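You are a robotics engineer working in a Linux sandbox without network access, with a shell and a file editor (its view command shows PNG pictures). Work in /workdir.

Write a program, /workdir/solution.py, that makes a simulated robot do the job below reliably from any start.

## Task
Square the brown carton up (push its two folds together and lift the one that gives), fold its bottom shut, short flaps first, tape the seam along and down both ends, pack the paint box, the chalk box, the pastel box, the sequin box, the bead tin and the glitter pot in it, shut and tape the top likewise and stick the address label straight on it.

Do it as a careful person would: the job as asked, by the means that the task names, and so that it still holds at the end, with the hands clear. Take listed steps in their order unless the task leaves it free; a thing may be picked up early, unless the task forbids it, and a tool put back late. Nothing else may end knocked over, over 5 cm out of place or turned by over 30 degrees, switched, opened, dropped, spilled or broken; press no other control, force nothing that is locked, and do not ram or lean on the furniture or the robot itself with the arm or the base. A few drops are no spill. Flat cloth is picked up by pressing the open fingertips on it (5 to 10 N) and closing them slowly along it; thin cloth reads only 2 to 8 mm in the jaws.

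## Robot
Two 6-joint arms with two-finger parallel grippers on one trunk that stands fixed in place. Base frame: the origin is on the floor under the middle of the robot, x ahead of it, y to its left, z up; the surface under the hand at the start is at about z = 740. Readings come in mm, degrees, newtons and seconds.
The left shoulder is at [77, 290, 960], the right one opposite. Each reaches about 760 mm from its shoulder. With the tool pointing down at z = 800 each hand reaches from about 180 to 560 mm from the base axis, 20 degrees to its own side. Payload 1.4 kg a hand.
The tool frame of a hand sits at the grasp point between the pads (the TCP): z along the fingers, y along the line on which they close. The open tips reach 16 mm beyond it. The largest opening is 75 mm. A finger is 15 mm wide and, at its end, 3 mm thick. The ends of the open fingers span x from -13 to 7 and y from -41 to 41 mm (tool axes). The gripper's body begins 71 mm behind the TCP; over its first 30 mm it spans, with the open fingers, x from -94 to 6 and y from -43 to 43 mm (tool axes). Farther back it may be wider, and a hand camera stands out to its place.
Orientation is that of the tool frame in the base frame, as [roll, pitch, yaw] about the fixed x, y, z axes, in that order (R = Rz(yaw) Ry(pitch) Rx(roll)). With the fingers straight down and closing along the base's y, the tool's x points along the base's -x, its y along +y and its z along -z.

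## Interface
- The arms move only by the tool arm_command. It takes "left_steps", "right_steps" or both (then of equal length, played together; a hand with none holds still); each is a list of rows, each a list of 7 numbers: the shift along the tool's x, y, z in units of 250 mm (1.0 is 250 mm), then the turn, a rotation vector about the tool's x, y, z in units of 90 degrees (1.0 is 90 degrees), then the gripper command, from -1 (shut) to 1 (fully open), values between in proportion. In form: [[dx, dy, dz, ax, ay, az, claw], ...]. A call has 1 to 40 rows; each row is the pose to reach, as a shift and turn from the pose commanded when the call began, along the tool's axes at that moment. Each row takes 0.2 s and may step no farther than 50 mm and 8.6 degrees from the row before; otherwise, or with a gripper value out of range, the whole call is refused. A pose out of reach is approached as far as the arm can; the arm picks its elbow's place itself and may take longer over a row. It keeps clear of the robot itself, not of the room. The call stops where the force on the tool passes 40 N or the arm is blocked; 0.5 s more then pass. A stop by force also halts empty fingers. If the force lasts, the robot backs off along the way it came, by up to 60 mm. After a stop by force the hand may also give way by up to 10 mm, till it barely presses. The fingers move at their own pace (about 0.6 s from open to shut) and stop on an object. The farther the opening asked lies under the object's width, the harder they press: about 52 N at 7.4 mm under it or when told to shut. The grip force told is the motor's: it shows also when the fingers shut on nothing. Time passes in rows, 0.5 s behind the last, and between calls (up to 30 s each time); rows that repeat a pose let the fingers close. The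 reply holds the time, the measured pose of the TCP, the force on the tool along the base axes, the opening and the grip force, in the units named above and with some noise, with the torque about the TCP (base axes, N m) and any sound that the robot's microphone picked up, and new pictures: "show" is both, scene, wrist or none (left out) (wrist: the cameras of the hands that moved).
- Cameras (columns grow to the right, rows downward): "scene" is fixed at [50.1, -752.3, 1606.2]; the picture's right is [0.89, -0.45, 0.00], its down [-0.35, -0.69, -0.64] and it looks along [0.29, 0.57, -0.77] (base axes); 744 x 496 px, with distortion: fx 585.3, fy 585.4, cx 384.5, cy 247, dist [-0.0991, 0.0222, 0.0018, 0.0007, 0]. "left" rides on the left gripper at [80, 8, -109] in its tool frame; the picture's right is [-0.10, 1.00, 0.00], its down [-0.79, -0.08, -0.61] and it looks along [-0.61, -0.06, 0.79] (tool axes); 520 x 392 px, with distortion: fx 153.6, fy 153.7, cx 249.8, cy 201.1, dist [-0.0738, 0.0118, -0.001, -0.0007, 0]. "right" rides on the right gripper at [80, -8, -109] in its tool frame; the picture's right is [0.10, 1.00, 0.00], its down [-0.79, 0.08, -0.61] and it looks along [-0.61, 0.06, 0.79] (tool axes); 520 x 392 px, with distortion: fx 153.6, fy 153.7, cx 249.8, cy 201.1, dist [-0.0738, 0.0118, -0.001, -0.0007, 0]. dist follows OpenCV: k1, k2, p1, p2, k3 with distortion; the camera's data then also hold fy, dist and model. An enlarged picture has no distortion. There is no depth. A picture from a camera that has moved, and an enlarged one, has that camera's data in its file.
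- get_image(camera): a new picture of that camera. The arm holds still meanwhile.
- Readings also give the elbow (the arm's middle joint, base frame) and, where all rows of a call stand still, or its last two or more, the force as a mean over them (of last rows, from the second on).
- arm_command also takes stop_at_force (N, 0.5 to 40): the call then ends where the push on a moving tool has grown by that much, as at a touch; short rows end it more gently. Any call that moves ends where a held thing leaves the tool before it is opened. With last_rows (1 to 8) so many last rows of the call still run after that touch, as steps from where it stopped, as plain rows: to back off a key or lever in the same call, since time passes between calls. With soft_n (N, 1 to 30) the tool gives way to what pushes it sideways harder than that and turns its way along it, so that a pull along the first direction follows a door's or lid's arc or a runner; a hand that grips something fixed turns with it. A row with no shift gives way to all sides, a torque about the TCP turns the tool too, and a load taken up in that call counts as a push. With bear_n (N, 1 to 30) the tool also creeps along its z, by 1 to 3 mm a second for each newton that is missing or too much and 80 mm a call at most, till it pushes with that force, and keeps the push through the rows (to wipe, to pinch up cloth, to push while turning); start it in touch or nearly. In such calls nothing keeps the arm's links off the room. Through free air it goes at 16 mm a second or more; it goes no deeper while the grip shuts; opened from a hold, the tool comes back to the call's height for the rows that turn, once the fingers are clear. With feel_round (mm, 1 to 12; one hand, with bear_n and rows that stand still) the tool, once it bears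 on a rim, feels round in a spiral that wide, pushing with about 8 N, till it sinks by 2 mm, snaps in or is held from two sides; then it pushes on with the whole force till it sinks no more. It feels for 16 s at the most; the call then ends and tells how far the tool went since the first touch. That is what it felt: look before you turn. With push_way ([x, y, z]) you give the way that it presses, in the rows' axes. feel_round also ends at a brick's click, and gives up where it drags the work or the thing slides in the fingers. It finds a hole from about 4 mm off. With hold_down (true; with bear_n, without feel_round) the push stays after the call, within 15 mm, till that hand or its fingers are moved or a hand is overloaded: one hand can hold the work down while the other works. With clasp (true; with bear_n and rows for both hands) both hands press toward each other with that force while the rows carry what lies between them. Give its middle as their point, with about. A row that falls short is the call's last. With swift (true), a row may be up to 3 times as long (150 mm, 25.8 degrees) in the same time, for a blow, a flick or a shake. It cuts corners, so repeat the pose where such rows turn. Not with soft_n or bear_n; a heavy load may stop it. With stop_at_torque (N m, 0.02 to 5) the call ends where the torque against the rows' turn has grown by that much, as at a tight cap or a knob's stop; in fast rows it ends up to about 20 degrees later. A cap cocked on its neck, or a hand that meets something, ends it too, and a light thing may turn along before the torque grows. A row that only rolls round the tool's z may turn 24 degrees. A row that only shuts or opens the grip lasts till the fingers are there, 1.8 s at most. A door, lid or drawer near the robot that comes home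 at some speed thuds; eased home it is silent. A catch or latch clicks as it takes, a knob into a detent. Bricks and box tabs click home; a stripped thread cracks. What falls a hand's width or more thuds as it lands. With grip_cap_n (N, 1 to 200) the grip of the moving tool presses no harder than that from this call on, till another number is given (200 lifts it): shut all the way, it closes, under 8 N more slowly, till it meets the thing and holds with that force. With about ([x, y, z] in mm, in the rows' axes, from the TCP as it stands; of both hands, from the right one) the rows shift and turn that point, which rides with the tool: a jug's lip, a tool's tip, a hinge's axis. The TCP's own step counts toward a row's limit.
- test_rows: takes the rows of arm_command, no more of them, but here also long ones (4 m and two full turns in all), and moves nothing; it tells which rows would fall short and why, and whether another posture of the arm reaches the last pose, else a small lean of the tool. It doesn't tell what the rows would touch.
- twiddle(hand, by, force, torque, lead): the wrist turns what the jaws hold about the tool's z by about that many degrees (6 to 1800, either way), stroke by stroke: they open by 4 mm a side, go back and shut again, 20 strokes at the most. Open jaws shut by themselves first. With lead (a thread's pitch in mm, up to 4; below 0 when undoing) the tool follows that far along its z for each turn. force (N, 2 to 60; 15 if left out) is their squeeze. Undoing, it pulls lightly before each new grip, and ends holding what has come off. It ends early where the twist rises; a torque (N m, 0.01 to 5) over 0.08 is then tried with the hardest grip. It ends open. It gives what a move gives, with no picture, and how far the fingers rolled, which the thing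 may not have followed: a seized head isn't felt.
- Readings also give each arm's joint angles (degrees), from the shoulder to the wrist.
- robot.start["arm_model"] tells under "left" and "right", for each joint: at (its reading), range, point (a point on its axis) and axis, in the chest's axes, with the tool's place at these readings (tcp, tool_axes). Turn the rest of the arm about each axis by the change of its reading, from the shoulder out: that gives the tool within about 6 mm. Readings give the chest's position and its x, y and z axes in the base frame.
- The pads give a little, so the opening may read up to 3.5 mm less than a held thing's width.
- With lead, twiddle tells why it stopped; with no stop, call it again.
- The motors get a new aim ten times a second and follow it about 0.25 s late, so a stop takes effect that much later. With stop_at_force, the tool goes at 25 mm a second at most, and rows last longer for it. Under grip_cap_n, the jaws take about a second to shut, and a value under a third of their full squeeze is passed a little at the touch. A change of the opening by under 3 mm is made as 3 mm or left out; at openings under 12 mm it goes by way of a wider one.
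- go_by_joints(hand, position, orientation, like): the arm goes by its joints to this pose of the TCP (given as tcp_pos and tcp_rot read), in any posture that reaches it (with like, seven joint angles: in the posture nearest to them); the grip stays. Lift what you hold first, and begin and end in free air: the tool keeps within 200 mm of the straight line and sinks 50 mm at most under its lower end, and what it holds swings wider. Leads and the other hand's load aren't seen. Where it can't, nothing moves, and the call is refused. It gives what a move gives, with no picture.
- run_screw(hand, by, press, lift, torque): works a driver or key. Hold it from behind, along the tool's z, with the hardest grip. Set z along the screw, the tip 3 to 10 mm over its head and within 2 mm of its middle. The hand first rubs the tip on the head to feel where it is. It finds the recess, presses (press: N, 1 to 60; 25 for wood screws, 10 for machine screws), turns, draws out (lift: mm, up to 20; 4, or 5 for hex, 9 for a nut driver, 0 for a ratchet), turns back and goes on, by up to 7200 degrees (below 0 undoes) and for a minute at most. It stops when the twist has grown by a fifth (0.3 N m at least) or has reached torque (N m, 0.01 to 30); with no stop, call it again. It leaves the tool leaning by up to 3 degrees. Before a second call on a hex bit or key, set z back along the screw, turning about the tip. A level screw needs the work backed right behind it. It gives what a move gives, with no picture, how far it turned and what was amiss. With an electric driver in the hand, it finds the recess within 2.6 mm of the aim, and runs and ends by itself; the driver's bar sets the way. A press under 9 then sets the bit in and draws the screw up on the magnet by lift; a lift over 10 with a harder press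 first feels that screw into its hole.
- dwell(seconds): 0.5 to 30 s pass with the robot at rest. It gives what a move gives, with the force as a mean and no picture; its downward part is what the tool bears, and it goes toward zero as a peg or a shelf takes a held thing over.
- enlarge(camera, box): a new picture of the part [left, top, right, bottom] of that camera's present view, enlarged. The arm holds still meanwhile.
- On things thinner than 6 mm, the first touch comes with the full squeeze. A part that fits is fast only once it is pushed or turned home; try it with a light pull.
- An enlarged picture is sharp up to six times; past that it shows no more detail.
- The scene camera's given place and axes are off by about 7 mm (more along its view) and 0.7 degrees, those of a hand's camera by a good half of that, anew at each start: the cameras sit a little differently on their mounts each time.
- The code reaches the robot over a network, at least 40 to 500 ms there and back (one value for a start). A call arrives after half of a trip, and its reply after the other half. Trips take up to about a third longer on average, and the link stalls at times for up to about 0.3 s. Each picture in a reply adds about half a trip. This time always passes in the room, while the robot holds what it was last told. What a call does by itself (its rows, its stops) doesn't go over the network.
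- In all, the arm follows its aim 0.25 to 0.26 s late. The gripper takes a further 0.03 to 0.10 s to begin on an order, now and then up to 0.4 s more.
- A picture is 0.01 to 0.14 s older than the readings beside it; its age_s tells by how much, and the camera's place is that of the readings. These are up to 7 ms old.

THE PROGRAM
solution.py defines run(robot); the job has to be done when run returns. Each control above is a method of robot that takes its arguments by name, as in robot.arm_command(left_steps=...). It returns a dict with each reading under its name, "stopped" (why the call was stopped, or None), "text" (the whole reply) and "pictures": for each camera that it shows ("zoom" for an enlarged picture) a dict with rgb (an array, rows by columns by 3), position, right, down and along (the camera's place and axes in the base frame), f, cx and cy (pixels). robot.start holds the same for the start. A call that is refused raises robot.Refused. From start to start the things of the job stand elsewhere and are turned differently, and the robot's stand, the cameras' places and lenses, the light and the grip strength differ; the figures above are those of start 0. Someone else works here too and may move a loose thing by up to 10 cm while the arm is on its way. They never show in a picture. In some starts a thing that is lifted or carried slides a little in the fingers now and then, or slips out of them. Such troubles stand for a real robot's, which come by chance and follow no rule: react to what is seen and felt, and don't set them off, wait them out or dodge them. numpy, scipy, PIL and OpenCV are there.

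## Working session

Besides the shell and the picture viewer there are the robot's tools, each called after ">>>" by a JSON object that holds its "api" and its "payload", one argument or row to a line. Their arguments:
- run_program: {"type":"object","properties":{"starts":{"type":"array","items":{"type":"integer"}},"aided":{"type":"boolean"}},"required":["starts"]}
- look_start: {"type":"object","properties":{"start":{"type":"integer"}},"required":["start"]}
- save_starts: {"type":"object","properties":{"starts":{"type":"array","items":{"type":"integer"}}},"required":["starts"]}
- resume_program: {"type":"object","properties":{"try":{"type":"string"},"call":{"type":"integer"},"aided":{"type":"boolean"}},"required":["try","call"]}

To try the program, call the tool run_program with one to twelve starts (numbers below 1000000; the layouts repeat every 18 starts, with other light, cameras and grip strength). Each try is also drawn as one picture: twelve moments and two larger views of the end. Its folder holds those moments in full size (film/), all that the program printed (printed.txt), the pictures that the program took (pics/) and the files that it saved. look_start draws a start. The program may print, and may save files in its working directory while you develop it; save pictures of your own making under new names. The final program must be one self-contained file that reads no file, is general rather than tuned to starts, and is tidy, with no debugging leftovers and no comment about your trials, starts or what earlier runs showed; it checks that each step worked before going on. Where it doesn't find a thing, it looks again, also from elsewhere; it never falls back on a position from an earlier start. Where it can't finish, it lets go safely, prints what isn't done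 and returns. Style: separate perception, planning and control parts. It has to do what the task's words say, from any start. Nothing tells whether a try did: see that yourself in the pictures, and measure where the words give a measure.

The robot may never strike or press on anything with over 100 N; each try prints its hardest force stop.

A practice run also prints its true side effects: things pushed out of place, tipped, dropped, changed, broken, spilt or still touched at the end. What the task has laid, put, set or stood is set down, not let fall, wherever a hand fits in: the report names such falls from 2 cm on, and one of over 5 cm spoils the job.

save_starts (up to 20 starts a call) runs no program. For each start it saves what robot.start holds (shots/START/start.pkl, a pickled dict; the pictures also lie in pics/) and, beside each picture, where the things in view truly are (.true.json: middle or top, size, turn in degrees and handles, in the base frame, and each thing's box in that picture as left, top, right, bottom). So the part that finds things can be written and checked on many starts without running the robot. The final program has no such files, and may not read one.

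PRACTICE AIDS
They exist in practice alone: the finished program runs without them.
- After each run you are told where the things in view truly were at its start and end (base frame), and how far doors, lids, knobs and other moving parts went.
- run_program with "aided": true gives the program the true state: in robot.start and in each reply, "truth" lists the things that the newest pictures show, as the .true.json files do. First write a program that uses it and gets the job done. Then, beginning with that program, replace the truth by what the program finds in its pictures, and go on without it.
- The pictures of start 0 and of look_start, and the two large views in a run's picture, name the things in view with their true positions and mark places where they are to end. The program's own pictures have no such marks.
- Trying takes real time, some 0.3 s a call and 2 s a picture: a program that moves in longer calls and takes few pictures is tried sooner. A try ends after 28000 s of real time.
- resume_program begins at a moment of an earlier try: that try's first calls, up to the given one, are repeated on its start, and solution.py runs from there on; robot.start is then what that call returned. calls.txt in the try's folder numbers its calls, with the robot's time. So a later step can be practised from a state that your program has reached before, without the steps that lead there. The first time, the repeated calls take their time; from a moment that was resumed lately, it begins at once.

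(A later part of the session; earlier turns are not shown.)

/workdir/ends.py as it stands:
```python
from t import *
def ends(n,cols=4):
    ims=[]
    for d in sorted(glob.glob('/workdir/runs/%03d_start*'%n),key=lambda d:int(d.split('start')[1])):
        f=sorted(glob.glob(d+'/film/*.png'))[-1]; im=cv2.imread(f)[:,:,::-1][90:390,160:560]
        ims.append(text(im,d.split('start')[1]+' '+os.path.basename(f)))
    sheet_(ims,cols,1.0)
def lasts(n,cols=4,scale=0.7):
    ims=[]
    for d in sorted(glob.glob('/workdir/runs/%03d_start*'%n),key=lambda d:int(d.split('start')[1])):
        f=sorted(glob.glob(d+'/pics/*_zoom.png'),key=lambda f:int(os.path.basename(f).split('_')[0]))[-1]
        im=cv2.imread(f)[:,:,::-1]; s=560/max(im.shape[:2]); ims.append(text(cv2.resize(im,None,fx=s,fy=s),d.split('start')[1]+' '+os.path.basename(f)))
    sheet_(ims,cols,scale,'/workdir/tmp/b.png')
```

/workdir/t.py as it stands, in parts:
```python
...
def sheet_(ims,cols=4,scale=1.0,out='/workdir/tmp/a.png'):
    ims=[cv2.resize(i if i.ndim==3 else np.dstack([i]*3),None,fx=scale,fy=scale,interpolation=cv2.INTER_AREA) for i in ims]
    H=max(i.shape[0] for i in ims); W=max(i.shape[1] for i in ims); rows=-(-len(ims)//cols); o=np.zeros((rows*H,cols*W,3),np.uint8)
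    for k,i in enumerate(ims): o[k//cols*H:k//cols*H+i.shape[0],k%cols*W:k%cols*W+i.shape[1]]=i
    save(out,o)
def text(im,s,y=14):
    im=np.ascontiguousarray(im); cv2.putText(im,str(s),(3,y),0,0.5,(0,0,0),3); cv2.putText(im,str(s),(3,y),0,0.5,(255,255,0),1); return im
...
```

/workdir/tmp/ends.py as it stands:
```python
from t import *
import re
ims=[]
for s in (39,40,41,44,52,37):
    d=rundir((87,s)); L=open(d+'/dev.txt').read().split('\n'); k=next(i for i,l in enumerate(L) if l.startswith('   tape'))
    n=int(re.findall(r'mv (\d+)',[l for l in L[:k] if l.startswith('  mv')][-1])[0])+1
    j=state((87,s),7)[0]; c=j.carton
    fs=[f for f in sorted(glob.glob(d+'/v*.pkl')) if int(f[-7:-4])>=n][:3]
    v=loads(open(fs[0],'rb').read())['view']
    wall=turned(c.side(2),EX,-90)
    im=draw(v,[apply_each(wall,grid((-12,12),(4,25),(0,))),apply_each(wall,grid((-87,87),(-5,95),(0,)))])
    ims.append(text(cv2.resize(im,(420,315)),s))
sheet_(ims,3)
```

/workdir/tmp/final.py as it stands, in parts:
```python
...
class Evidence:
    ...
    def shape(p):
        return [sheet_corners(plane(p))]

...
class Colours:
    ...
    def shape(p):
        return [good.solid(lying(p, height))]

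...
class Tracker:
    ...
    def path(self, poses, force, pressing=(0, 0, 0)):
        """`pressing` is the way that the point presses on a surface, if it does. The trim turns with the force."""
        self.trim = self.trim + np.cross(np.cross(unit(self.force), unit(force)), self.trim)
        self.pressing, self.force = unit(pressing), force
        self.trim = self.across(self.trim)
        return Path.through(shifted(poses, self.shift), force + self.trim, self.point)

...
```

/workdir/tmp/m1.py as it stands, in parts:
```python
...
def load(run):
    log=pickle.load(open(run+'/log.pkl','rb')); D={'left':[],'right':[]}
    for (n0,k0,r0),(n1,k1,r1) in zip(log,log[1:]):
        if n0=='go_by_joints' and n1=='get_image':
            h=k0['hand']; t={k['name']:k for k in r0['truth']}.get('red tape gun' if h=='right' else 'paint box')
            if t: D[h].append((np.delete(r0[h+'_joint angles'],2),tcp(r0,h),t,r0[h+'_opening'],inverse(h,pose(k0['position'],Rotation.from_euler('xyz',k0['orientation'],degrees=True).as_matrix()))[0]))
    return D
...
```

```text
truly, at the start (base frame, mm): brown carton middle [402.0, 7.0, 742.0], turned -93.0 degrees; paint box middle [505.0, 337.0, 754.0], turned -78.0 degrees; brown carton inside top [357.0, 10.0, 828.0], turned -93.0 degrees; chalk box middle [399.0, 219.0, 751.0], turned 22.0 degrees; pastel box middle [320.0, 392.0, 750.0], turned -50.0 degrees; sequin box middle [541.0, 222.0, 752.0], turned -72.0 degrees; bead tin middle [726.0, 271.0, 752.0], turned 151.0 degrees; glitter pot middle [419.0, 316.0, 756.0], turned -179.0 degrees; address label middle [663.0, -336.0, 815.0], turned -88.0 degrees; brown carton front bottom flap middle [308.0, 12.0, 742.0], turned to 0.0 degrees (shut 90.0, open 0.0); brown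 carton left bottom flap middle [314.0, 47.0, 749.0], turned to 0.0 degrees (shut 90.0, open 0.0); brown carton back bottom flap middle [299.0, -157.0, 752.0], turned to 0.0 degrees (shut 90.0, open 0.0); brown carton left wall middle [404.0, 42.0, 749.0], turned to 2.0 degrees (shut 90.0, open 0.0); brown carton back wall middle [393.0, -162.0, 752.0], turned to 178.0 degrees (shut 90.0, open 0.0); brown carton front top flap middle [496.0, 2.0, 742.0], turned to 0.0 degrees (shut 90.0, open 0.0); brown carton left top flap middle [494.0, 38.0, 749.0], turned to 0.0 degrees (shut 90.0, open 0.0)
truly, at the end (base frame, mm): brown carton middle [505.0, -66.0, 792.0], turned -113.0 degrees; paint box middle [455.0, -46.0, 761.0], turned 65.0 degrees; brown carton inside top [425.0, -32.0, 748.0], turned -113.0 degrees; chalk box middle [392.0, -17.0, 758.0], turned 67.0 degrees; pastel box middle [390.0, -21.0, 779.0], turned -116.0 degrees; sequin box middle [455.0, -50.0, 787.0], turned -113.0 degrees; bead tin middle [453.0, -49.0, 811.0], turned 160.0 degrees; glitter pot middle [394.0, -20.0, 805.0], turned -21.0 degrees; address label middle [458.0, -50.0, 845.0], turned -23.0 degrees; red tape gun middle [442.0, -375.0, 769.0], turned 11.0 degrees; brown carton right top flap middle [393.0, -105.0, 839.0], turned to 90.0 degrees (shut 90.0, open 0.0); brown carton right wall middle [376.0, -145.0, 792.0], turned to 88.9 degrees (shut 90.0, open 0.0); wooden gift tray middle [349.0, 580.0, 755.0], turned -90.0 degrees
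truly, parts that move: brown carton front bottom flap turns from 90 (shut) to 0 (open) degrees: 0 at the start, 0 to 90.3 on the way, 90 at the end; brown carton left bottom flap turns from 90 (shut) to 0 (open) degrees: 0 at the start, 0 to 146.6 on the way, 89.7 at the end; brown carton back bottom flap turns from 90 (shut) to 0 (open) degrees: 0 at the start, 0 to 90.3 on the way, 90 at the end; brown carton left wall turns from 90 (shut) to 0 (open) degrees: 2 at the start, 2 to 104.4 on the way, 88.9 at the end; brown carton back wall turns from 90 (shut) to 0 (open) degrees: 178 at the start, 45 to 178 on the way, 91.1 at the end; brown carton front top flap turns from 90 (shut) to 0 (open) degrees: 0 at the start, -1.5 to 90.3 on the way, 90.3 at the end; brown carton left top flap turns from 90 (shut) to 0 (open) degrees: 0 at the start, 0 to 147.8 on the way, 90 at the end; brown carton back top flap turns from 90 (shut) to 0 (open) degrees: 0 at the start, 0 to 90.3 on the way, 89.9 at the end
The carton is packed, taped and labelled.

start 124: the program ran to its end; ended at 1873 s after 795 calls; force stops 0; side effects: none; picture: runs/097_start124/film.png
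truly, at the start (base frame, mm): paint box middle [418.0, 191.0, 754.0], turned -6.0 degrees; brown carton inside top [352.0, 18.0, 828.0], turned -98.0 degrees; chalk box middle [450.0, 357.0, 751.0], turned 171.0 degrees; pastel box middle [329.0, 294.0, 750.0], turned -166.0 degrees; sequin box middle [528.0, 240.0, 752.0], turned -170.0 degrees; bead tin middle [557.0, 329.0, 752.0], turned 28.0 degrees; glitter pot middle [644.0, 314.0, 756.0], turned -148.0 degrees; address label middle [730.0, -405.0, 815.0], turned -105.0 degrees; brown carton front bottom flap middle [304.0, 24.0, 742.0], turned to 0.0 degrees (shut 90.0, open 0.0); brown carton back bottom flap middle [281.0, -144.0, 752.0], turned to 0.0 degrees (shut 90.0, open 0.0); brown carton left bottom flap middle [312.0, 59.0, 749.0], turned to 0.0 degrees (shut 90.0, open 0.0); brown carton right bottom flap middle [280.0, -180.0, 745.0], turned to -0.0 degrees (shut 90.0, open 0.0); brown carton back wall middle [374.0, -157.0, 752.0], turned to 178.0 degrees (shut 90.0, open 0.0); brown carton left wall middle [401.0, 47.0, 749.0], turned to 2.0 degrees (shut 90.0, open 0.0); brown carton right wall middle [370.0, -192.0, 745.0], turned to 2.0 degrees (shut 90.0, open 0.0); brown carton front top flap middle [490.0, -1.0, 742.0], turned to 0.0 degrees (shut 90.0, open 0.0)
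truly, at the end (base frame, mm): brown carton middle [505.0, -81.0, 792.0], turned -116.0 degrees; paint box middle [452.0, -64.0, 761.0], turned -119.0 degrees; brown carton inside top [427.0, -44.0, 748.0], turned -116.0 degrees; chalk box middle [388.0, -32.0, 758.0], turned -119.0 degrees; pastel box middle [389.0, -31.0, 779.0], turned -118.0 degrees; sequin box middle [454.0, -61.0, 787.0], turned 63.0 degrees; bead tin middle [445.0, -66.0, 811.0], turned 155.0 degrees; glitter pot middle [389.0, -32.0, 805.0], turned -135.0 degrees; address label middle [457.0, -64.0, 845.0], turned -26.0 degrees; brown carton right top flap middle [390.0, -116.0, 839.0], turned to 90.0 degrees (shut 90.0, open 0.0); brown carton right wall middle [372.0, -156.0, 792.0], turned to 88.1 degrees (shut 90.0, open 0.0); red tape gun middle [495.0, -400.0, 769.0], turned -4.0 degrees; wooden gift tray middle [349.0, 580.0, 755.0], turned -90.0 degrees; brown carton front top flap middle [466.0, -63.0, 843.0], turned to 90.3 degrees (shut 90.0, open 0.0); brown carton back top flap middle [385.0, -29.0, 843.0], turned to 89.8 degrees (shut 90.0, open 0.0)
truly, parts that move: brown carton front bottom flap turns from 90 (shut) to 0 (open) degrees: 0 at the start, -2 to 90.3 on the way, 90 at the end; brown carton back bottom flap turns from 90 (shut) to 0 (open) degrees: 0 at the start, -2 to 90.3 on the way, 90 at the end; brown carton left bottom flap turns from 90 (shut) to 0 (open) degrees: 0 at the start, 0 to 147.7 on the way, 89.7 at the end; brown carton right bottom flap turns from 90 (shut) to 0 (open) degrees: -0 at the start, -0 to 145.6 on the way, 89.7 at the end; brown carton back wall turns from 90 (shut) to 0 (open) degrees: 178 at the start, 45 to 178 on the way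, 91.9 at the end; brown carton left wall turns from 90 (shut) to 0 (open) degrees: 2 at the start, 2 to 105.6 on the way, 88.1 at the end; brown carton right wall turns from 90 (shut) to 0 (open) degrees: 2 at the start, 2 to 135 on the way, 88.1 at the end; brown carton front top flap turns from 90 (shut) to 0 (open) degrees: 0 at the start, -1.5 to 90.3 on the way, 90.3 at the end
Trying to pack the pastel box: the left hand does not hold what it should
The carton is packed, taped and labelled.

start 125: the program ran to its end; ended at 1914 s after 857 calls; force stops 0; side effects: none; picture: runs/097_start125/film.png
truly, at the start (base frame, mm): brown carton middle [392.0, 100.0, 742.0], turned -71.0 degrees; paint box middle [492.0, 326.0, 754.0], turned -49.0 degrees; brown carton inside top [350.0, 86.0, 828.0], turned -71.0 degrees; chalk box middle [343.0, 329.0, 751.0], turned 4.0 degrees; pastel box middle [444.0, 476.0, 750.0], turned -137.0 degrees; sequin box middle [614.0, 420.0, 752.0], turned 68.0 degrees; bead tin middle [716.0, 414.0, 752.0], turned 134.0 degrees; glitter pot middle [330.0, 461.0, 756.0], turned 137.0 degrees; address label middle [691.0, -325.0, 815.0], turned -106.0 degrees; brown carton front bottom flap middle [304.0, 69.0, 742.0], turned to 0.0 degrees (shut 90.0, open 0.0); brown carton left bottom flap middle [296.0, 104.0, 749.0], turned to 0.0 degrees (shut 90.0, open 0.0); brown carton back bottom flap middle [360.0, -91.0, 752.0], turned to 0.0 degrees (shut 90.0, open 0.0); brown carton left wall middle [380.0, 134.0, 749.0], turned to 2.0 degrees (shut 90.0, open 0.0); brown carton right bottom flap middle [375.0, -123.0, 745.0], turned to -0.0 degrees (shut 90.0, open 0.0); brown carton back wall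 middle [448.0, -60.0, 752.0], turned to 178.0 degrees (shut 90.0, open 0.0); brown carton left top flap middle [465.0, 163.0, 749.0], turned to 0.0 degrees (shut 90.0, open 0.0)
truly, at the end (base frame, mm): brown carton middle [504.0, -56.0, 792.0], turned -112.0 degrees; paint box middle [451.0, -40.0, 761.0], turned -114.0 degrees; brown carton inside top [424.0, -23.0, 748.0], turned -112.0 degrees; chalk box middle [387.0, -13.0, 758.0], turned 65.0 degrees; pastel box middle [387.0, -10.0, 779.0], turned -114.0 degrees; sequin box middle [452.0, -39.0, 787.0], turned -113.0 degrees; bead tin middle [450.0, -40.0, 811.0], turned 129.0 degrees; glitter pot middle [389.0, -12.0, 805.0], turned -71.0 degrees; address label middle [454.0, -41.0, 845.0], turned -22.0 degrees; red tape gun middle [447.0, -285.0, 769.0], turned 19.0 degrees; brown carton right wall middle [376.0, -138.0, 792.0], turned to 88.1 degrees (shut 90.0, open 0.0); brown carton right top flap middle [391.0, -98.0, 839.0], turned to 90.0 degrees (shut 90.0, open 0.0); wooden gift tray middle [350.0, 680.0, 755.0], turned -90.0 degrees; brown carton left top flap middle [454.0, 47.0, 839.0], turned to 90.0 degrees (shut 90.0, open 0.0)
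truly, parts that move: brown carton front bottom flap turns from 90 (shut) to 0 (open) degrees: 0 at the start, -0.3 to 90.3 on the way, 90 at the end; brown carton left bottom flap turns from 90 (shut) to 0 (open) degrees: 0 at the start, 0 to 146 on the way, 89.7 at the end; brown carton back bottom flap turns from 90 (shut) to 0 (open) degrees: 0 at the start, -0.4 to 90.3 on the way, 90 at the end; brown carton left wall turns from 90 (shut) to 0 (open) degrees: 2 at the start, 2 to 105.3 on the way, 88.1 at the end; brown carton right bottom flap turns from 90 (shut) to 0 (open) degrees: -0 at the start, -0 to 146.1 on the way, 89.7 at the end; brown carton back wall turns from 90 (shut) to 0 (open) degrees: 178 at the start, 45 to 178 on the way, 91.9 at the end; brown carton left top flap turns from 90 (shut) to 0 (open) degrees: 0 at the start, 0 to 145 on the way, 90 at the end; brown carton back top flap turns from 90 (shut) to 0 (open) degrees: 0 at the start, 0 to 90.3 on the way, 89.9 at the end
Trying to pack the pastel box: a move was stopped: stopped in row 4 (left hand): the held thing left the tool; the commanded pose is now the measured one
Trying to pack the bead tin: a move was stopped: stopped in row 9 (left hand): the held thing left the tool; the commanded pose is now the measured one
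The carton is packed, taped and labelled.

start 126: the program ran to its end; ended at 1845 s after 805 calls; force stops 0; side effects: none; picture: runs/097_start126/film.png
truly, at the start (base frame, mm): brown carton middle [262.0, -102.0, 742.0], turned -89.0 degrees; paint box middle [388.0, 121.0, 754.0], turned -3.0 degrees; brown carton inside top [218.0, -103.0, 828.0], turned -89.0 degrees; chalk box middle [224.0, 132.0, 751.0], turned 129.0 degrees; pastel box middle [233.0, 252.0, 750.0], turned 140.0 degrees; sequin box middle [472.0, 220.0, 752.0], turned -160.0 degrees; bead tin middle [609.0, 114.0, 752.0], turned 107.0 degrees; glitter pot middle [499.0, 135.0, 756.0], turned 63.0 degrees; address label middle [602.0, -460.0, 815.0], turned -83.0 degrees; brown carton left wall middle [261.0, -67.0, 749.0], turned to 2.0 degrees (shut 90.0, open 0.0); brown carton left top flap middle [351.0, -65.0, 749.0], turned to 0.0 degrees (shut 90.0, open 0.0); brown carton front top flap middle [356.0, -100.0, 742.0], turned to 0.0 degrees (shut 90.0, open 0.0); wooden gift tray middle [250.0, 480.0, 755.0], turned -90.0 degrees; needle case middle [351.0, 658.0, 763.0], turned 90.0 degrees; brown carton back wall middle [266.0, -272.0, 752.0], turned to 178.0 degrees (shut 90.0, open 0.0); brown carton left bottom flap middle [171.0, -69.0, 749.0], turned to 0.0 degrees (shut 90.0, open 0.0)
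truly, at the end (base frame, mm): brown carton middle [472.0, -88.0, 792.0], turned -113.0 degrees; paint box middle [420.0, -71.0, 761.0], turned -112.0 degrees; brown carton inside top [392.0, -55.0, 748.0], turned -113.0 degrees; chalk box middle [354.0, -41.0, 758.0], turned -115.0 degrees; pastel box middle [357.0, -39.0, 779.0], turned -115.0 degrees; sequin box middle [420.0, -71.0, 787.0], turned 69.0 degrees; bead tin middle [419.0, -72.0, 811.0], turned 75.0 degrees; glitter pot middle [360.0, -39.0, 805.0], turned 113.0 degrees; address label middle [427.0, -73.0, 845.0], turned -23.0 degrees; red tape gun middle [345.0, -505.0, 769.0], turned 14.0 degrees; wooden gift tray middle [250.0, 480.0, 755.0], turned -90.0 degrees; brown carton right top flap middle [360.0, -128.0, 839.0], turned to 90.0 degrees (shut 90.0, open 0.0); brown carton right wall middle [344.0, -169.0, 792.0], turned to 88.5 degrees (shut 90.0, open 0.0); brown carton front top flap middle [432.0, -72.0, 843.0], turned to 90.3 degrees (shut 90.0, open 0.0); needle case middle [351.0, 658.0, 763.0], turned 90.0 degrees; brown carton back top flap middle [350.0, -41.0, 843.0], turned to 89.9 degrees (shut 90.0, open 0.0)
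truly, parts that move: brown carton left wall turns from 90 (shut) to 0 (open) degrees: 2 at the start, 2 to 102.4 on the way, 88.5 at the end; brown carton left top flap turns from 90 (shut) to 0 (open) degrees: 0 at the start, 0 to 146.2 on the way, 90 at the end; brown carton front top flap turns from 90 (shut) to 0 (open) degrees: 0 at the start, -0.6 to 90.3 on the way, 90.3 at the end; brown carton back wall turns from 90 (shut) to 0 (open) degrees: 178 at the start, 45 to 178 on the way, 91.5 at the end; brown carton left bottom flap turns from 90 (shut) to 0 (open) degrees: 0 at the start, 0 to 145.1 on the way, 89.7 at the end; brown carton back top flap turns from 90 (shut) to 0 (open) degrees: 0 at the start, -0.8 to 90.3 on the way, 89.9 at the end; brown carton front bottom flap turns from 90 (shut) to 0 (open) degrees: 0 at the start, -0.3 to 90.3 on the way, 90 at the end; brown carton back bottom flap turns from 90 (shut) to 0 (open) degrees: 0 at the start, 0 to 90.3 on the way, 90 at the end
The carton is packed, taped and labelled.

start 127: the program ran to its end; ended at 1779 s after 780 calls; force stops 0; side effects: none; picture: runs/097_start127/film.png
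truly, at the start (base frame, mm): paint box middle [375.0, 103.0, 754.0], turned 100.0 degrees; brown carton inside top [352.0, -80.0, 829.0], turned -95.0 degrees; chalk box middle [485.0, 208.0, 751.0], turned 10.0 degrees; pastel box middle [291.0, 223.0, 750.0], turned 163.0 degrees; sequin box middle [646.0, 139.0, 752.0], turned 13.0 degrees; bead tin middle [484.0, 107.0, 752.0], turned -22.0 degrees; glitter pot middle [263.0, 132.0, 756.0], turned 42.0 degrees; address label middle [643.0, -438.0, 815.0], turned -98.0 degrees; brown carton front bottom flap middle [303.0, -76.0, 742.0], turned to 0.0 degrees (shut 90.0, open 0.0); brown carton left bottom flap middle [310.0, -42.0, 749.0], turned to 0.0 degrees (shut 90.0, open 0.0); brown carton left wall middle [400.0, -49.0, 749.0], turned to 2.0 degrees (shut 90.0, open 0.0); brown carton back bottom flap middle [289.0, -246.0, 752.0], turned to 0.0 degrees (shut 90.0, open 0.0); brown carton back wall middle [383.0, -253.0, 752.0], turned to 178.0 degrees (shut 90.0, open 0.0); brown carton right bottom flap middle [291.0, -281.0, 745.0], turned to -0.0 degrees (shut 90.0, open 0.0); brown carton left top flap middle [489.0, -56.0, 749.0], turned to 0.0 degrees (shut 90.0, open 0.0); brown carton front top flap middle [490.0, -91.0, 742.0], turned to 0.0 degrees (shut 90.0, open 0.0)
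truly, at the end (base frame, mm): brown carton middle [496.0, -94.0, 792.0], turned -116.0 degrees; paint box middle [448.0, -76.0, 761.0], turned 63.0 degrees; brown carton inside top [418.0, -57.0, 748.0], turned -116.0 degrees; chalk box middle [384.0, -43.0, 758.0], turned 61.0 degrees; pastel box middle [385.0, -44.0, 779.0], turned -118.0 degrees; sequin box middle [448.0, -76.0, 787.0], turned -117.0 degrees; bead tin middle [445.0, -76.0, 811.0], turned -4.0 degrees; glitter pot middle [388.0, -43.0, 805.0], turned 22.0 degrees; address label middle [450.0, -77.0, 845.0], turned -25.0 degrees; red tape gun middle [391.0, -454.0, 769.0], turned 20.0 degrees; wooden gift tray middle [299.0, 480.0, 755.0], turned -90.0 degrees; brown carton right top flap middle [382.0, -130.0, 839.0], turned to 90.0 degrees (shut 90.0, open 0.0); brown carton right wall middle [364.0, -169.0, 792.0], turned to 88.3 degrees (shut 90.0, open 0.0); round tape measure middle [344.0, 658.0, 752.0], turned 90.0 degrees; brown carton back top flap middle [376.0, -43.0, 843.0], turned to 89.9 degrees (shut 90.0, open 0.0); needle case middle [401.0, 658.0, 763.0], turned 90.0 degrees
truly, parts that move: brown carton front bottom flap turns from 90 (shut) to 0 (open) degrees: 0 at the start, -0.7 to 90.3 on the way, 90 at the end; brown carton left bottom flap turns from 90 (shut) to 0 (open) degrees: 0 at the start, 0 to 147.2 on the way, 89.7 at the end; brown carton left wall turns from 90 (shut) to 0 (open) degrees: 2 at the start, 2 to 105.9 on the way, 88.3 at the end; brown carton back bottom flap turns from 90 (shut) to 0 (open) degrees: 0 at the start, -0.7 to 90.3 on the way, 90 at the end; brown carton back wall turns from 90 (shut) to 0 (open) degrees: 178 at the start, 45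 to 178 on the way, 91.7 at the end; brown carton right bottom flap turns from 90 (shut) to 0 (open) degrees: -0 at the start, -0 to 145.2 on the way, 89.7 at the end; brown carton left top flap turns from 90 (shut) to 0 (open) degrees: 0 at the start, 0 to 145.9 on the way, 90 at the end; brown carton front top flap turns from 90 (shut) to 0 (open) degrees: 0 at the start, -1.5 to 90.3 on the way, 90.3 at the end
Trying to square the carton up: the right arm has no room to turn the tape gun
The carton is packed, taped and labelled.

start 128: the program ran to its end; ended at 1885 s after 757 calls; force stops 0; side effects: none; picture: runs/097_start128/film.png
truly, at the start (base frame, mm): paint box middle [491.0, 204.0, 754.0], turned 76.0 degrees; brown carton inside top [339.0, 10.0, 828.0], turned -107.0 degrees; chalk box middle [339.0, 202.0, 751.0], turned -43.0 degrees; pastel box middle [363.0, 325.0, 750.0], turned -98.0 degrees; sequin box middle [547.0, 358.0, 752.0], turned -8.0 degrees; bead tin middle [655.0, 336.0, 752.0], turned -130.0 degrees; glitter pot middle [263.0, 344.0, 756.0], turned 101.0 degrees; address label middle [668.0, -367.0, 815.0], turned -80.0 degrees; brown carton front bottom flap middle [292.0, 24.0, 742.0], turned to 0.0 degrees (shut 90.0, open 0.0); brown carton left bottom flap middle [306.0, 57.0, 749.0], turned to 0.0 degrees (shut 90.0, open 0.0); brown carton back bottom flap middle [243.0, -139.0, 752.0], turned to 0.0 degrees (shut 90.0, open 0.0); brown carton left wall middle [392.0, 31.0, 749.0], turned to 2.0 degrees (shut 90.0, open 0.0); brown carton back wall middle [333.0, -166.0, 752.0], turned to 178.0 degrees (shut 90.0, open 0.0); brown carton right bottom flap middle [237.0, -174.0, 745.0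], turned to -0.0 degrees (shut 90.0, open 0.0); brown carton right wall middle [323.0, -200.0, 745.0], turned to 2.0 degrees (shut 90.0, open 0.0); brown carton left top flap middle [478.0, 5.0, 749.0], turned to 0.0 degrees (shut 90.0, open 0.0)
truly, at the end (base frame, mm): brown carton middle [501.0, -81.0, 792.0], turned -114.0 degrees; paint box middle [451.0, -66.0, 761.0], turned -115.0 degrees; brown carton inside top [422.0, -46.0, 748.0], turned -114.0 degrees; chalk box middle [386.0, -36.0, 758.0], turned 65.0 degrees; pastel box middle [385.0, -39.0, 779.0], turned -113.0 degrees; sequin box middle [452.0, -63.0, 787.0], turned -114.0 degrees; bead tin middle [448.0, -66.0, 811.0], turned -147.0 degrees; glitter pot middle [388.0, -36.0, 805.0], turned 83.0 degrees; address label middle [455.0, -66.0, 845.0], turned -23.0 degrees; red tape gun middle [441.0, -416.0, 769.0], turned 3.0 degrees; brown carton right top flap middle [387.0, -120.0, 839.0], turned to 90.0 degrees (shut 90.0, open 0.0); brown carton right wall middle [371.0, -161.0, 792.0], turned to 87.7 degrees (shut 90.0, open 0.0); wooden gift tray middle [299.0, 580.0, 755.0], turned -90.0 degrees; brown carton back top flap middle [379.0, -34.0, 843.0], turned to 89.8 degrees (shut 90.0, open 0.0); brown carton front top flap middle [462.0, -64.0, 843.0], turned to 90.3 degrees (shut 90.0, open 0.0)
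truly, parts that move: brown carton front bottom flap turns from 90 (shut) to 0 (open) degrees: 0 at the start, -1.6 to 90.3 on the way, 90 at the end; brown carton left bottom flap turns from 90 (shut) to 0 (open) degrees: 0 at the start, 0 to 147.4 on the way, 89.7 at the end; brown carton back bottom flap turns from 90 (shut) to 0 (open) degrees: 0 at the start, -1.8 to 90.3 on the way, 90 at the end; brown carton left wall turns from 90 (shut) to 0 (open) degrees: 2 at the start, 2 to 107 on the way, 87.7 at the end; brown carton back wall turns from 90 (shut) to 0 (open) degrees: 178 at the start, 45 to 178 on the way, 92.3 at the end; brown carton right bottom flap turns from 90 (shut) to 0 (open) degrees: -0 at the start, -0 to 145.4 on the way, 89.7 at the end; brown carton right wall turns from 90 (shut) to 0 (open) degrees: 2 at the start, 2 to 135 on the way, 87.7 at the end; brown carton left top flap turns from 90 (shut) to 0 (open) degrees: 0 at the start, 0 to 146.2 on the way, 90 at the end
Trying to pack the bead tin: a move was stopped: stopped in row 9 (left hand): the held thing left the tool; the commanded pose is now the measured one
The carton is packed, taped and labelled.

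start 129: the program ran to its end; ended at 1757 s after 781 calls; force stops 0; side effects: none; picture: runs/097_start129/film.png
truly, at the start (base frame, mm): brown carton middle [392.0, 69.0, 742.0], turned -82.0 degrees; paint box middle [536.0, 273.0, 754.0], turned 88.0 degrees; brown carton inside top [348.0, 63.0, 828.0], turned -82.0 degrees; chalk box middle [374.0, 247.0, 751.0], turned -2.0 degrees; pastel box middle [426.0, 363.0, 750.0], turned -40.0 degrees; sequin box middle [384.0, 454.0, 752.0], turned -22.0 degrees; bead tin middle [543.0, 376.0, 752.0], turned -118.0 degrees; glitter pot middle [692.0, 393.0, 756.0], turned -40.0 degrees; address label middle [711.0, -349.0, 815.0], turned -59.0 degrees; brown carton back bottom flap middle [323.0, -112.0, 752.0], turned to 0.0 degrees (shut 90.0, open 0.0); brown carton front bottom flap middle [299.0, 56.0, 742.0], turned to 0.0 degrees (shut 90.0, open 0.0); brown carton left bottom flap middle [298.0, 91.0, 749.0], turned to 0.0 degrees (shut 90.0, open 0.0); brown carton back wall middle [416.0, -99.0, 752.0], turned to 178.0 degrees (shut 90.0, open 0.0); brown carton left wall middle [387.0, 104.0, 749.0], turned to 2.0 degrees (shut 90.0, open 0.0); brown carton left top flap middle [476.0, 116.0, 749.0], turned to 0.0 degrees (shut 90.0, open 0.0); brown carton back top flap middle [509.0, -86.0, 752.0], turned to 0.0 degrees (shut 90.0, open 0.0)
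truly, at the end (base frame, mm): brown carton middle [509.0, -75.0, 792.0], turned -112.0 degrees; paint box middle [458.0, -57.0, 761.0], turned -114.0 degrees; brown carton inside top [428.0, -43.0, 748.0], turned -112.0 degrees; chalk box middle [393.0, -28.0, 758.0], turned 66.0 degrees; pastel box middle [392.0, -29.0, 779.0], turned 65.0 degrees; sequin box middle [457.0, -59.0, 787.0], turned -112.0 degrees; bead tin middle [457.0, -57.0, 811.0], turned -139.0 degrees; glitter pot middle [393.0, -32.0, 805.0], turned 162.0 degrees; address label middle [462.0, -58.0, 845.0], turned -22.0 degrees; red tape gun middle [433.0, -379.0, 769.0], turned 8.0 degrees; brown carton right top flap middle [398.0, -117.0, 839.0], turned to 90.0 degrees (shut 90.0, open 0.0); brown carton right wall middle [382.0, -157.0, 792.0], turned to 89.2 degrees (shut 90.0, open 0.0); wooden gift tray middle [349.0, 630.0, 755.0], turned -90.0 degrees; brown carton back top flap middle [386.0, -28.0, 843.0], turned to 89.9 degrees (shut 90.0, open 0.0); brown carton front top flap middle [468.0, -59.0, 843.0], turned to 90.3 degrees (shut 90.0, open 0.0)
truly, parts that move: brown carton back bottom flap turns from 90 (shut) to 0 (open) degrees: 0 at the start, -1.6 to 90.3 on the way, 90 at the end; brown carton front bottom flap turns from 90 (shut) to 0 (open) degrees: 0 at the start, -1.8 to 90.3 on the way, 90 at the end; brown carton left bottom flap turns from 90 (shut) to 0 (open) degrees: 0 at the start, 0 to 146.7 on the way, 89.7 at the end; brown carton back wall turns from 90 (shut) to 0 (open) degrees: 178 at the start, 45 to 178 on the way, 90.8 at the end; brown carton left wall turns from 90 (shut) to 0 (open) degrees: 2 at the start, 2 to 105 on the way, 89.2 at the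 end; brown carton left top flap turns from 90 (shut) to 0 (open) degrees: 0 at the start, 0 to 150 on the way, 91.2 at the end; brown carton back top flap turns from 90 (shut) to 0 (open) degrees: 0 at the start, -0.6 to 90.4 on the way, 89.9 at the end; brown carton front top flap turns from 90 (shut) to 0 (open) degrees: 0 at the start, -0.8 to 90.4 on the way, 90.3 at the end
Trying to pack the pastel box: the left hand does not hold what it should
The carton is packed, taped and labelled.

start 130: the program ran to its end; ended at 1917 s after 757 calls; force stops 0; side effects: none; picture: runs/097_start130/film.png
truly, at the start (base frame, mm): brown carton middle [441.0, -60.0, 742.0], turned -110.0 degrees; paint box middle [465.0, 187.0, 754.0], turned 158.0 degrees; brown carton inside top [400.0, -45.0, 828.0], turned -110.0 degrees; chalk box middle [345.0, 187.0, 751.0], turned -102.0 degrees; pastel box middle [447.0, 299.0, 750.0], turned -51.0 degrees; sequin box middle [589.0, 113.0, 752.0], turned 129.0 degrees; bead tin middle [569.0, 217.0, 752.0], turned -116.0 degrees; glitter pot middle [677.0, 190.0, 756.0], turned 167.0 degrees; address label middle [681.0, -524.0, 815.0], turned -95.0 degrees; wooden gift tray middle [349.0, 480.0, 755.0], turned -90.0 degrees; round tape measure middle [394.0, 658.0, 752.0], turned 90.0 degrees; ribbon roll middle [220.0, 658.0, 753.0], turned 90.0 degrees; needle case middle [451.0, 658.0, 763.0], turned 90.0 degrees; brown carton back bottom flap middle [294.0, -187.0, 752.0], turned to 0.0 degrees (shut 90.0, open 0.0); brown carton right bottom flap middle [285.0, -221.0, 745.0], turned to -0.0 degrees (shut 90.0, open 0.0); brown carton back wall middle [382.0, -220.0, 752.0], turned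 to 178.0 degrees (shut 90.0, open 0.0)
truly, at the end (base frame, mm): brown carton middle [502.0, -94.0, 792.0], turned -114.0 degrees; paint box middle [448.0, -78.0, 761.0], turned 65.0 degrees; brown carton inside top [423.0, -59.0, 748.0], turned -114.0 degrees; chalk box middle [384.0, -48.0, 758.0], turned -117.0 degrees; pastel box middle [387.0, -44.0, 779.0], turned 62.0 degrees; sequin box middle [449.0, -77.0, 787.0], turned -113.0 degrees; bead tin middle [448.0, -76.0, 811.0], turned 28.0 degrees; address label middle [456.0, -77.0, 845.0], turned -23.0 degrees; wooden gift tray middle [349.0, 480.0, 755.0], turned -90.0 degrees; brown carton right top flap middle [389.0, -132.0, 839.0], turned to 90.0 degrees (shut 90.0, open 0.0); red tape gun middle [443.0, -474.0, 769.0], turned 23.0 degrees; brown carton right wall middle [373.0, -172.0, 792.0], turned to 88.9 degrees (shut 90.0, open 0.0); brown carton back top flap middle [381.0, -44.0, 843.0], turned to 89.8 degrees (shut 90.0, open 0.0); ribbon roll middle [220.0, 658.0, 753.0], turned 90.0 degrees; brown carton front top flap middle [462.0, -76.0, 843.0], turned to 90.3 degrees (shut 90.0, open 0.0); round tape measure middle [394.0, 658.0, 752.0], turned 90.0 degrees
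truly, parts that move: brown carton back bottom flap turns from 90 (shut) to 0 (open) degrees: 0 at the start, 0 to 90.3 on the way, 90 at the end; brown carton right bottom flap turns from 90 (shut) to 0 (open) degrees: -0 at the start, -0 to 145.9 on the way, 89.7 at the end; brown carton back wall turns from 90 (shut) to 0 (open) degrees: 178 at the start, 45 to 178 on the way, 91.1 at the end; brown carton right wall turns from 90 (shut) to 0 (open) degrees: 2 at the start, 2 to 135 on the way, 88.9 at the end; brown carton front bottom flap turns from 90 (shut) to 0 (open) degrees: 0 at the start, -0.4 to 90.3 on the way, 90 at the end; brown carton left bottom flap turns from 90 (shut) to 0 (open) degrees: 0 at the start, 0 to 148.4 on the way, 89.7 at the end; brown carton left wall turns from 90 (shut) to 0 (open) degrees: 2 at the start, 2 to 105.7 on the way, 88.9 at the end; brown carton back top flap turns from 90 (shut) to 0 (open) degrees: 0 at the start, -0.6 to 90.3 on the way, 89.8 at the end
The carton is packed, taped and labelled.

start 131: the program ran to its end; ended at 1756 s after 745 calls; force stops 0; side effects: none; picture: runs/097_start131/film.png
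truly, at the start (base frame, mm): brown carton middle [363.0, 83.0, 742.0], turned -77.0 degrees; paint box middle [436.0, 311.0, 754.0], turned -36.0 degrees; brown carton inside top [320.0, 72.0, 828.0], turned -77.0 degrees; chalk box middle [295.0, 314.0, 751.0], turned -24.0 degrees; pastel box middle [286.0, 460.0, 750.0], turned 119.0 degrees; sequin box middle [571.0, 346.0, 752.0], turned 66.0 degrees; bead tin middle [640.0, 448.0, 752.0], turned 24.0 degrees; glitter pot middle [396.0, 424.0, 756.0], turned 9.0 degrees; address label middle [650.0, -284.0, 815.0], turned -123.0 degrees; brown carton front bottom flap middle [272.0, 61.0, 742.0], turned to 0.0 degrees (shut 90.0, open 0.0); brown carton left bottom flap middle [268.0, 96.0, 749.0], turned to 0.0 degrees (shut 90.0, open 0.0); brown carton back bottom flap middle [311.0, -104.0, 752.0], turned to 0.0 degrees (shut 90.0, open 0.0); brown carton left wall middle [355.0, 117.0, 749.0], turned to 2.0 degrees (shut 90.0, open 0.0); brown carton right bottom flap middle [323.0, -138.0, 745.0], turned to -0.0 degrees (shut 90.0, open 0.0); brown carton back wall middle [402.0, -83.0, 752.0], turned to 178.0 degrees (shut 90.0, open 0.0); brown carton right wall middle [411.0, -117.0, 745.0], turned to 2.0 degrees (shut 90.0, open 0.0)
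truly, at the end (base frame, mm): brown carton middle [495.0, -17.0, 792.0], turned -115.0 degrees; paint box middle [446.0, -1.0, 761.0], turned -117.0 degrees; brown carton inside top [417.0, 19.0, 748.0], turned -115.0 degrees; chalk box middle [382.0, 29.0, 758.0], turned 64.0 degrees; pastel box middle [384.0, 29.0, 779.0], turned 63.0 degrees; sequin box middle [449.0, 1.0, 787.0], turned 65.0 degrees; bead tin middle [443.0, 0.0, 811.0], turned -67.0 degrees; glitter pot middle [385.0, 30.0, 805.0], turned -60.0 degrees; address label middle [448.0, 1.0, 845.0], turned -24.0 degrees; red tape gun middle [404.0, -308.0, 769.0], turned -2.0 degrees; brown carton right wall middle [364.0, -94.0, 792.0], turned to 88.3 degrees (shut 90.0, open 0.0); brown carton right top flap middle [381.0, -54.0, 839.0], turned to 90.0 degrees (shut 90.0, open 0.0); brown carton left top flap middle [449.0, 88.0, 839.0], turned to 90.0 degrees (shut 90.0, open 0.0); brown carton left wall middle [466.0, 128.0, 792.0], turned to 88.3 degrees (shut 90.0, open 0.0); wooden gift tray middle [299.0, 680.0, 755.0], turned -90.0 degrees; brown carton back top flap middle [375.0, 33.0, 843.0], turned to 89.9 degrees (shut 90.0, open 0.0)
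truly, parts that move: brown carton front bottom flap turns from 90 (shut) to 0 (open) degrees: 0 at the start, 0 to 90.3 on the way, 90 at the end; brown carton left bottom flap turns from 90 (shut) to 0 (open) degrees: 0 at the start, 0 to 143.1 on the way, 89.7 at the end; brown carton back bottom flap turns from 90 (shut) to 0 (open) degrees: 0 at the start, 0 to 90.3 on the way, 90 at the end; brown carton left wall turns from 90 (shut) to 0 (open) degrees: 2 at the start, 2 to 105 on the way, 88.3 at the end; brown carton right bottom flap turns from 90 (shut) to 0 (open) degrees: -0 at the start, -0 to 147.6 on the way, 89.7 at the end; brown carton back wall turns from 90 (shut) to 0 (open) degrees: 178 at the start, 45 to 178 on the way, 91.7 at the end; brown carton right wall turns from 90 (shut) to 0 (open) degrees: 2 at the start, 2 to 135 on the way, 88.3 at the end; brown carton left top flap turns from 90 (shut) to 0 (open) degrees: 0 at the start, 0 to 143.1 on the way, 90 at the end
The carton is packed, taped and labelled.
```

```bash
cd /workdir && ./py - <<'E'
from ends import *
ends(97); lasts(97)
E
```

```text
(no output)
```

View /workdir/tmp/a.png

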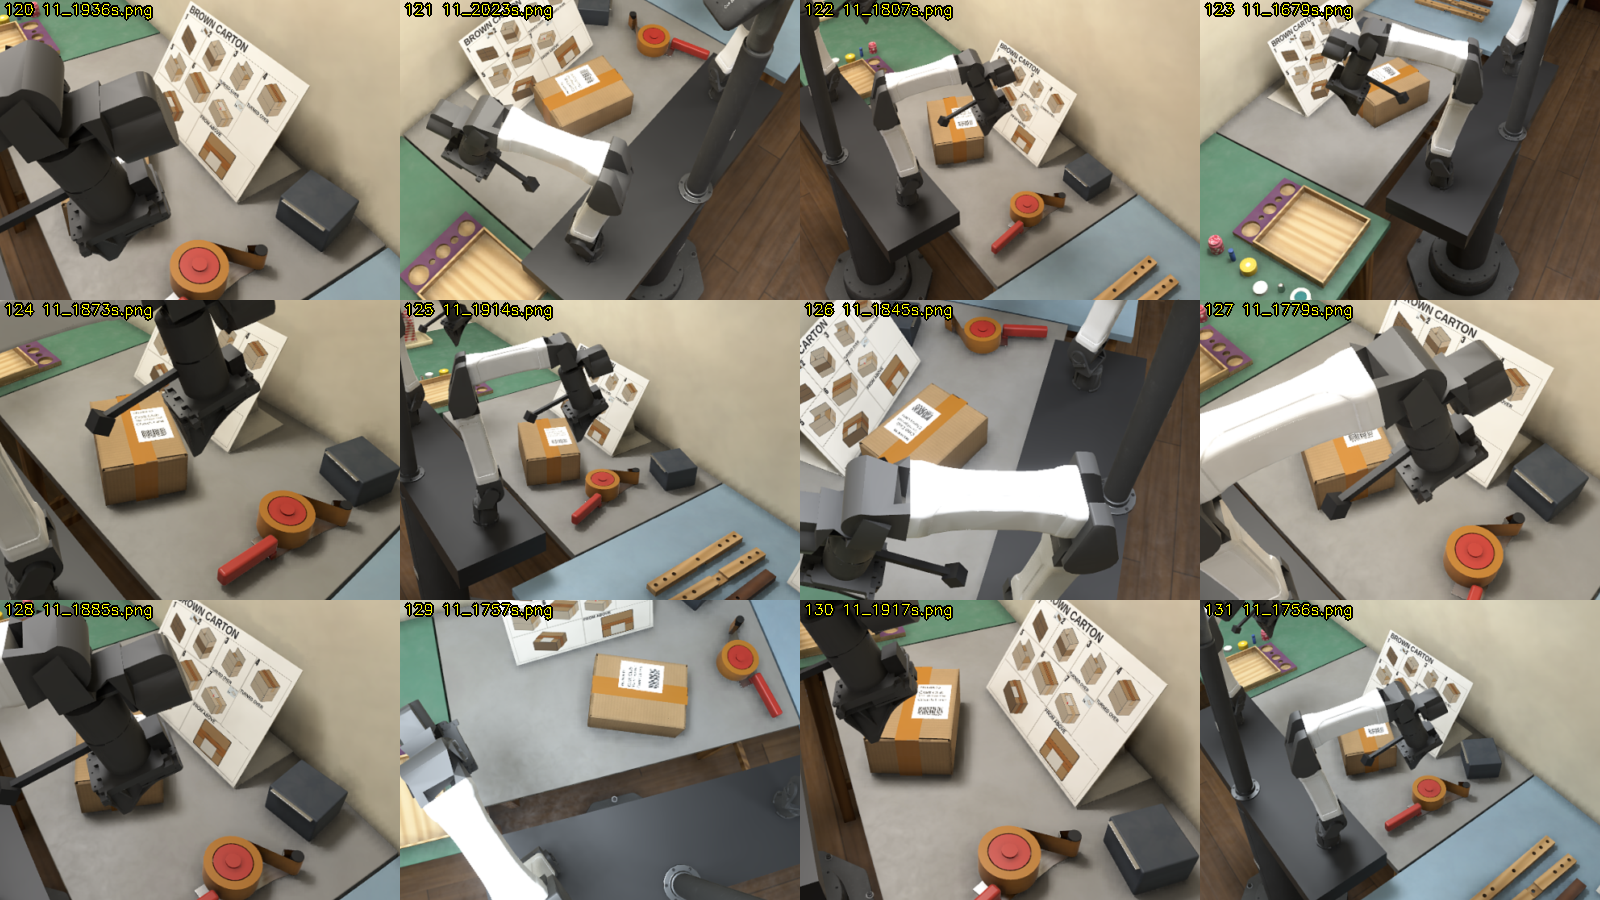

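View /workdir/tmp/b.png

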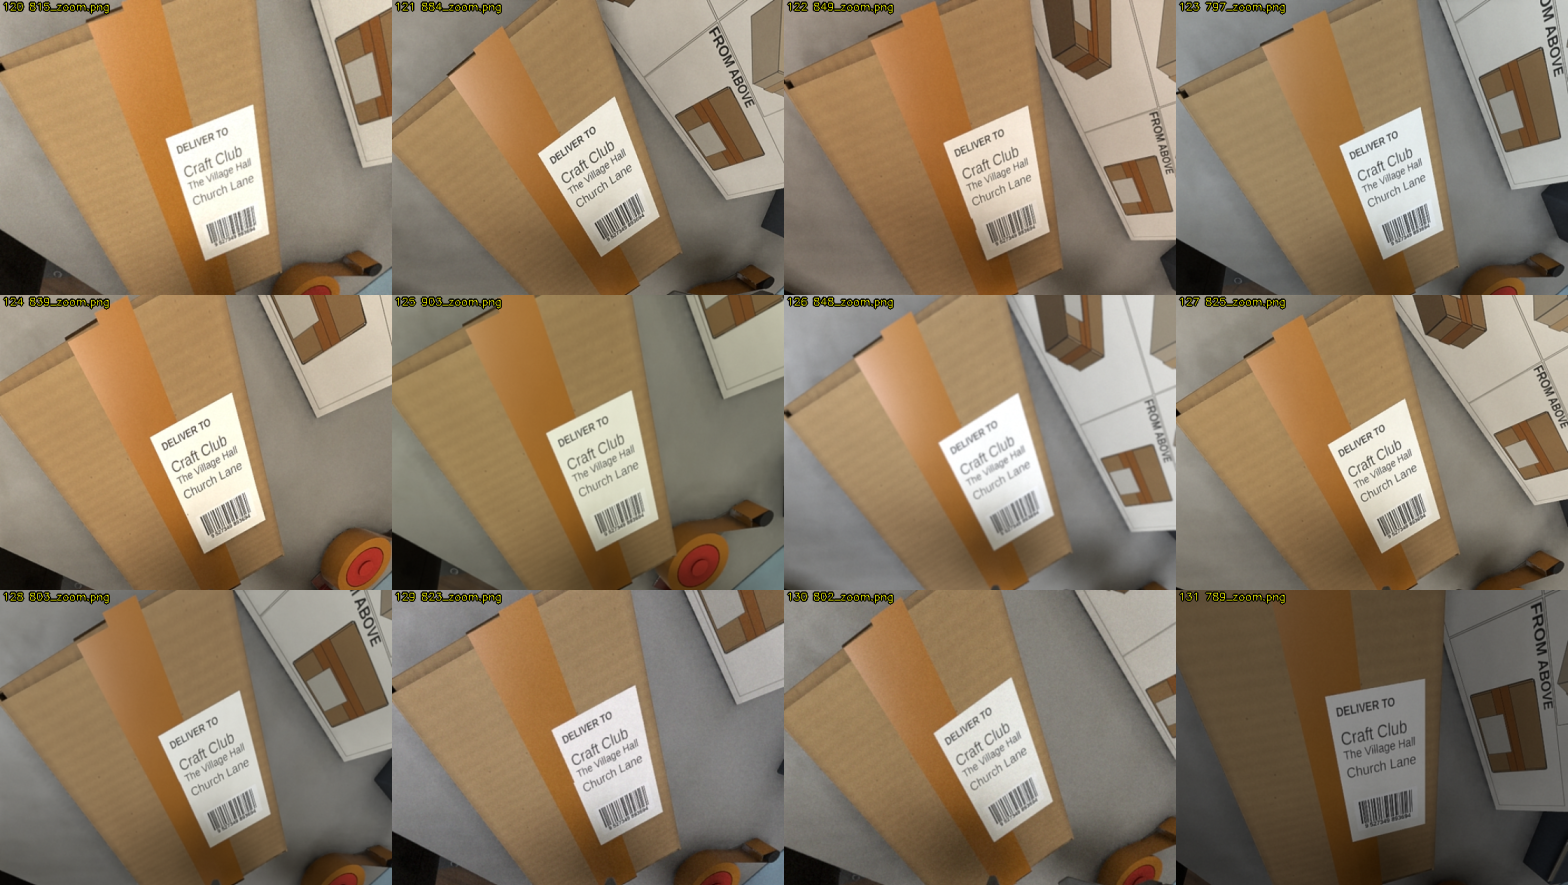

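```bash
cd /workdir && cat >> ends.py <<'E'
def walls(n):
    ims=[]
    for d in sorted(glob.glob('/workdir/runs/%03d_start*'%n),key=lambda d:int(d.split('start')[1])):
        fs=sorted(glob.glob(d+'/pics/*_zoom.png'),key=lambda f:int(os.path.basename(f).split('_')[0]))
        ps=[json.load(open(f[:-3]+'json')) for f in fs]
        for side in (1,-1):
            c=[f for f,p in zip(fs,ps) if p['along'][2]>-0.72 and p['along'][1]*side<-0.15 and p['position'][1]*side>100 and p['position'][2]<1120]
            if c:
                im=cv2.imread(c[-1])[:,:,::-1]; s=390/max(im.shape[:2]); ims.append(text(cv2.resize(im,None,fx=s,fy=s,interpolation=cv2.INTER_AREA),d.split('start')[1]+' '+os.path.basename(c[-1])))
    sheet_(ims,4,1.0)
E
timeout 120 ./py - <<'E'
from ends import *
walls(97)
E
```

```text
(no output)
```

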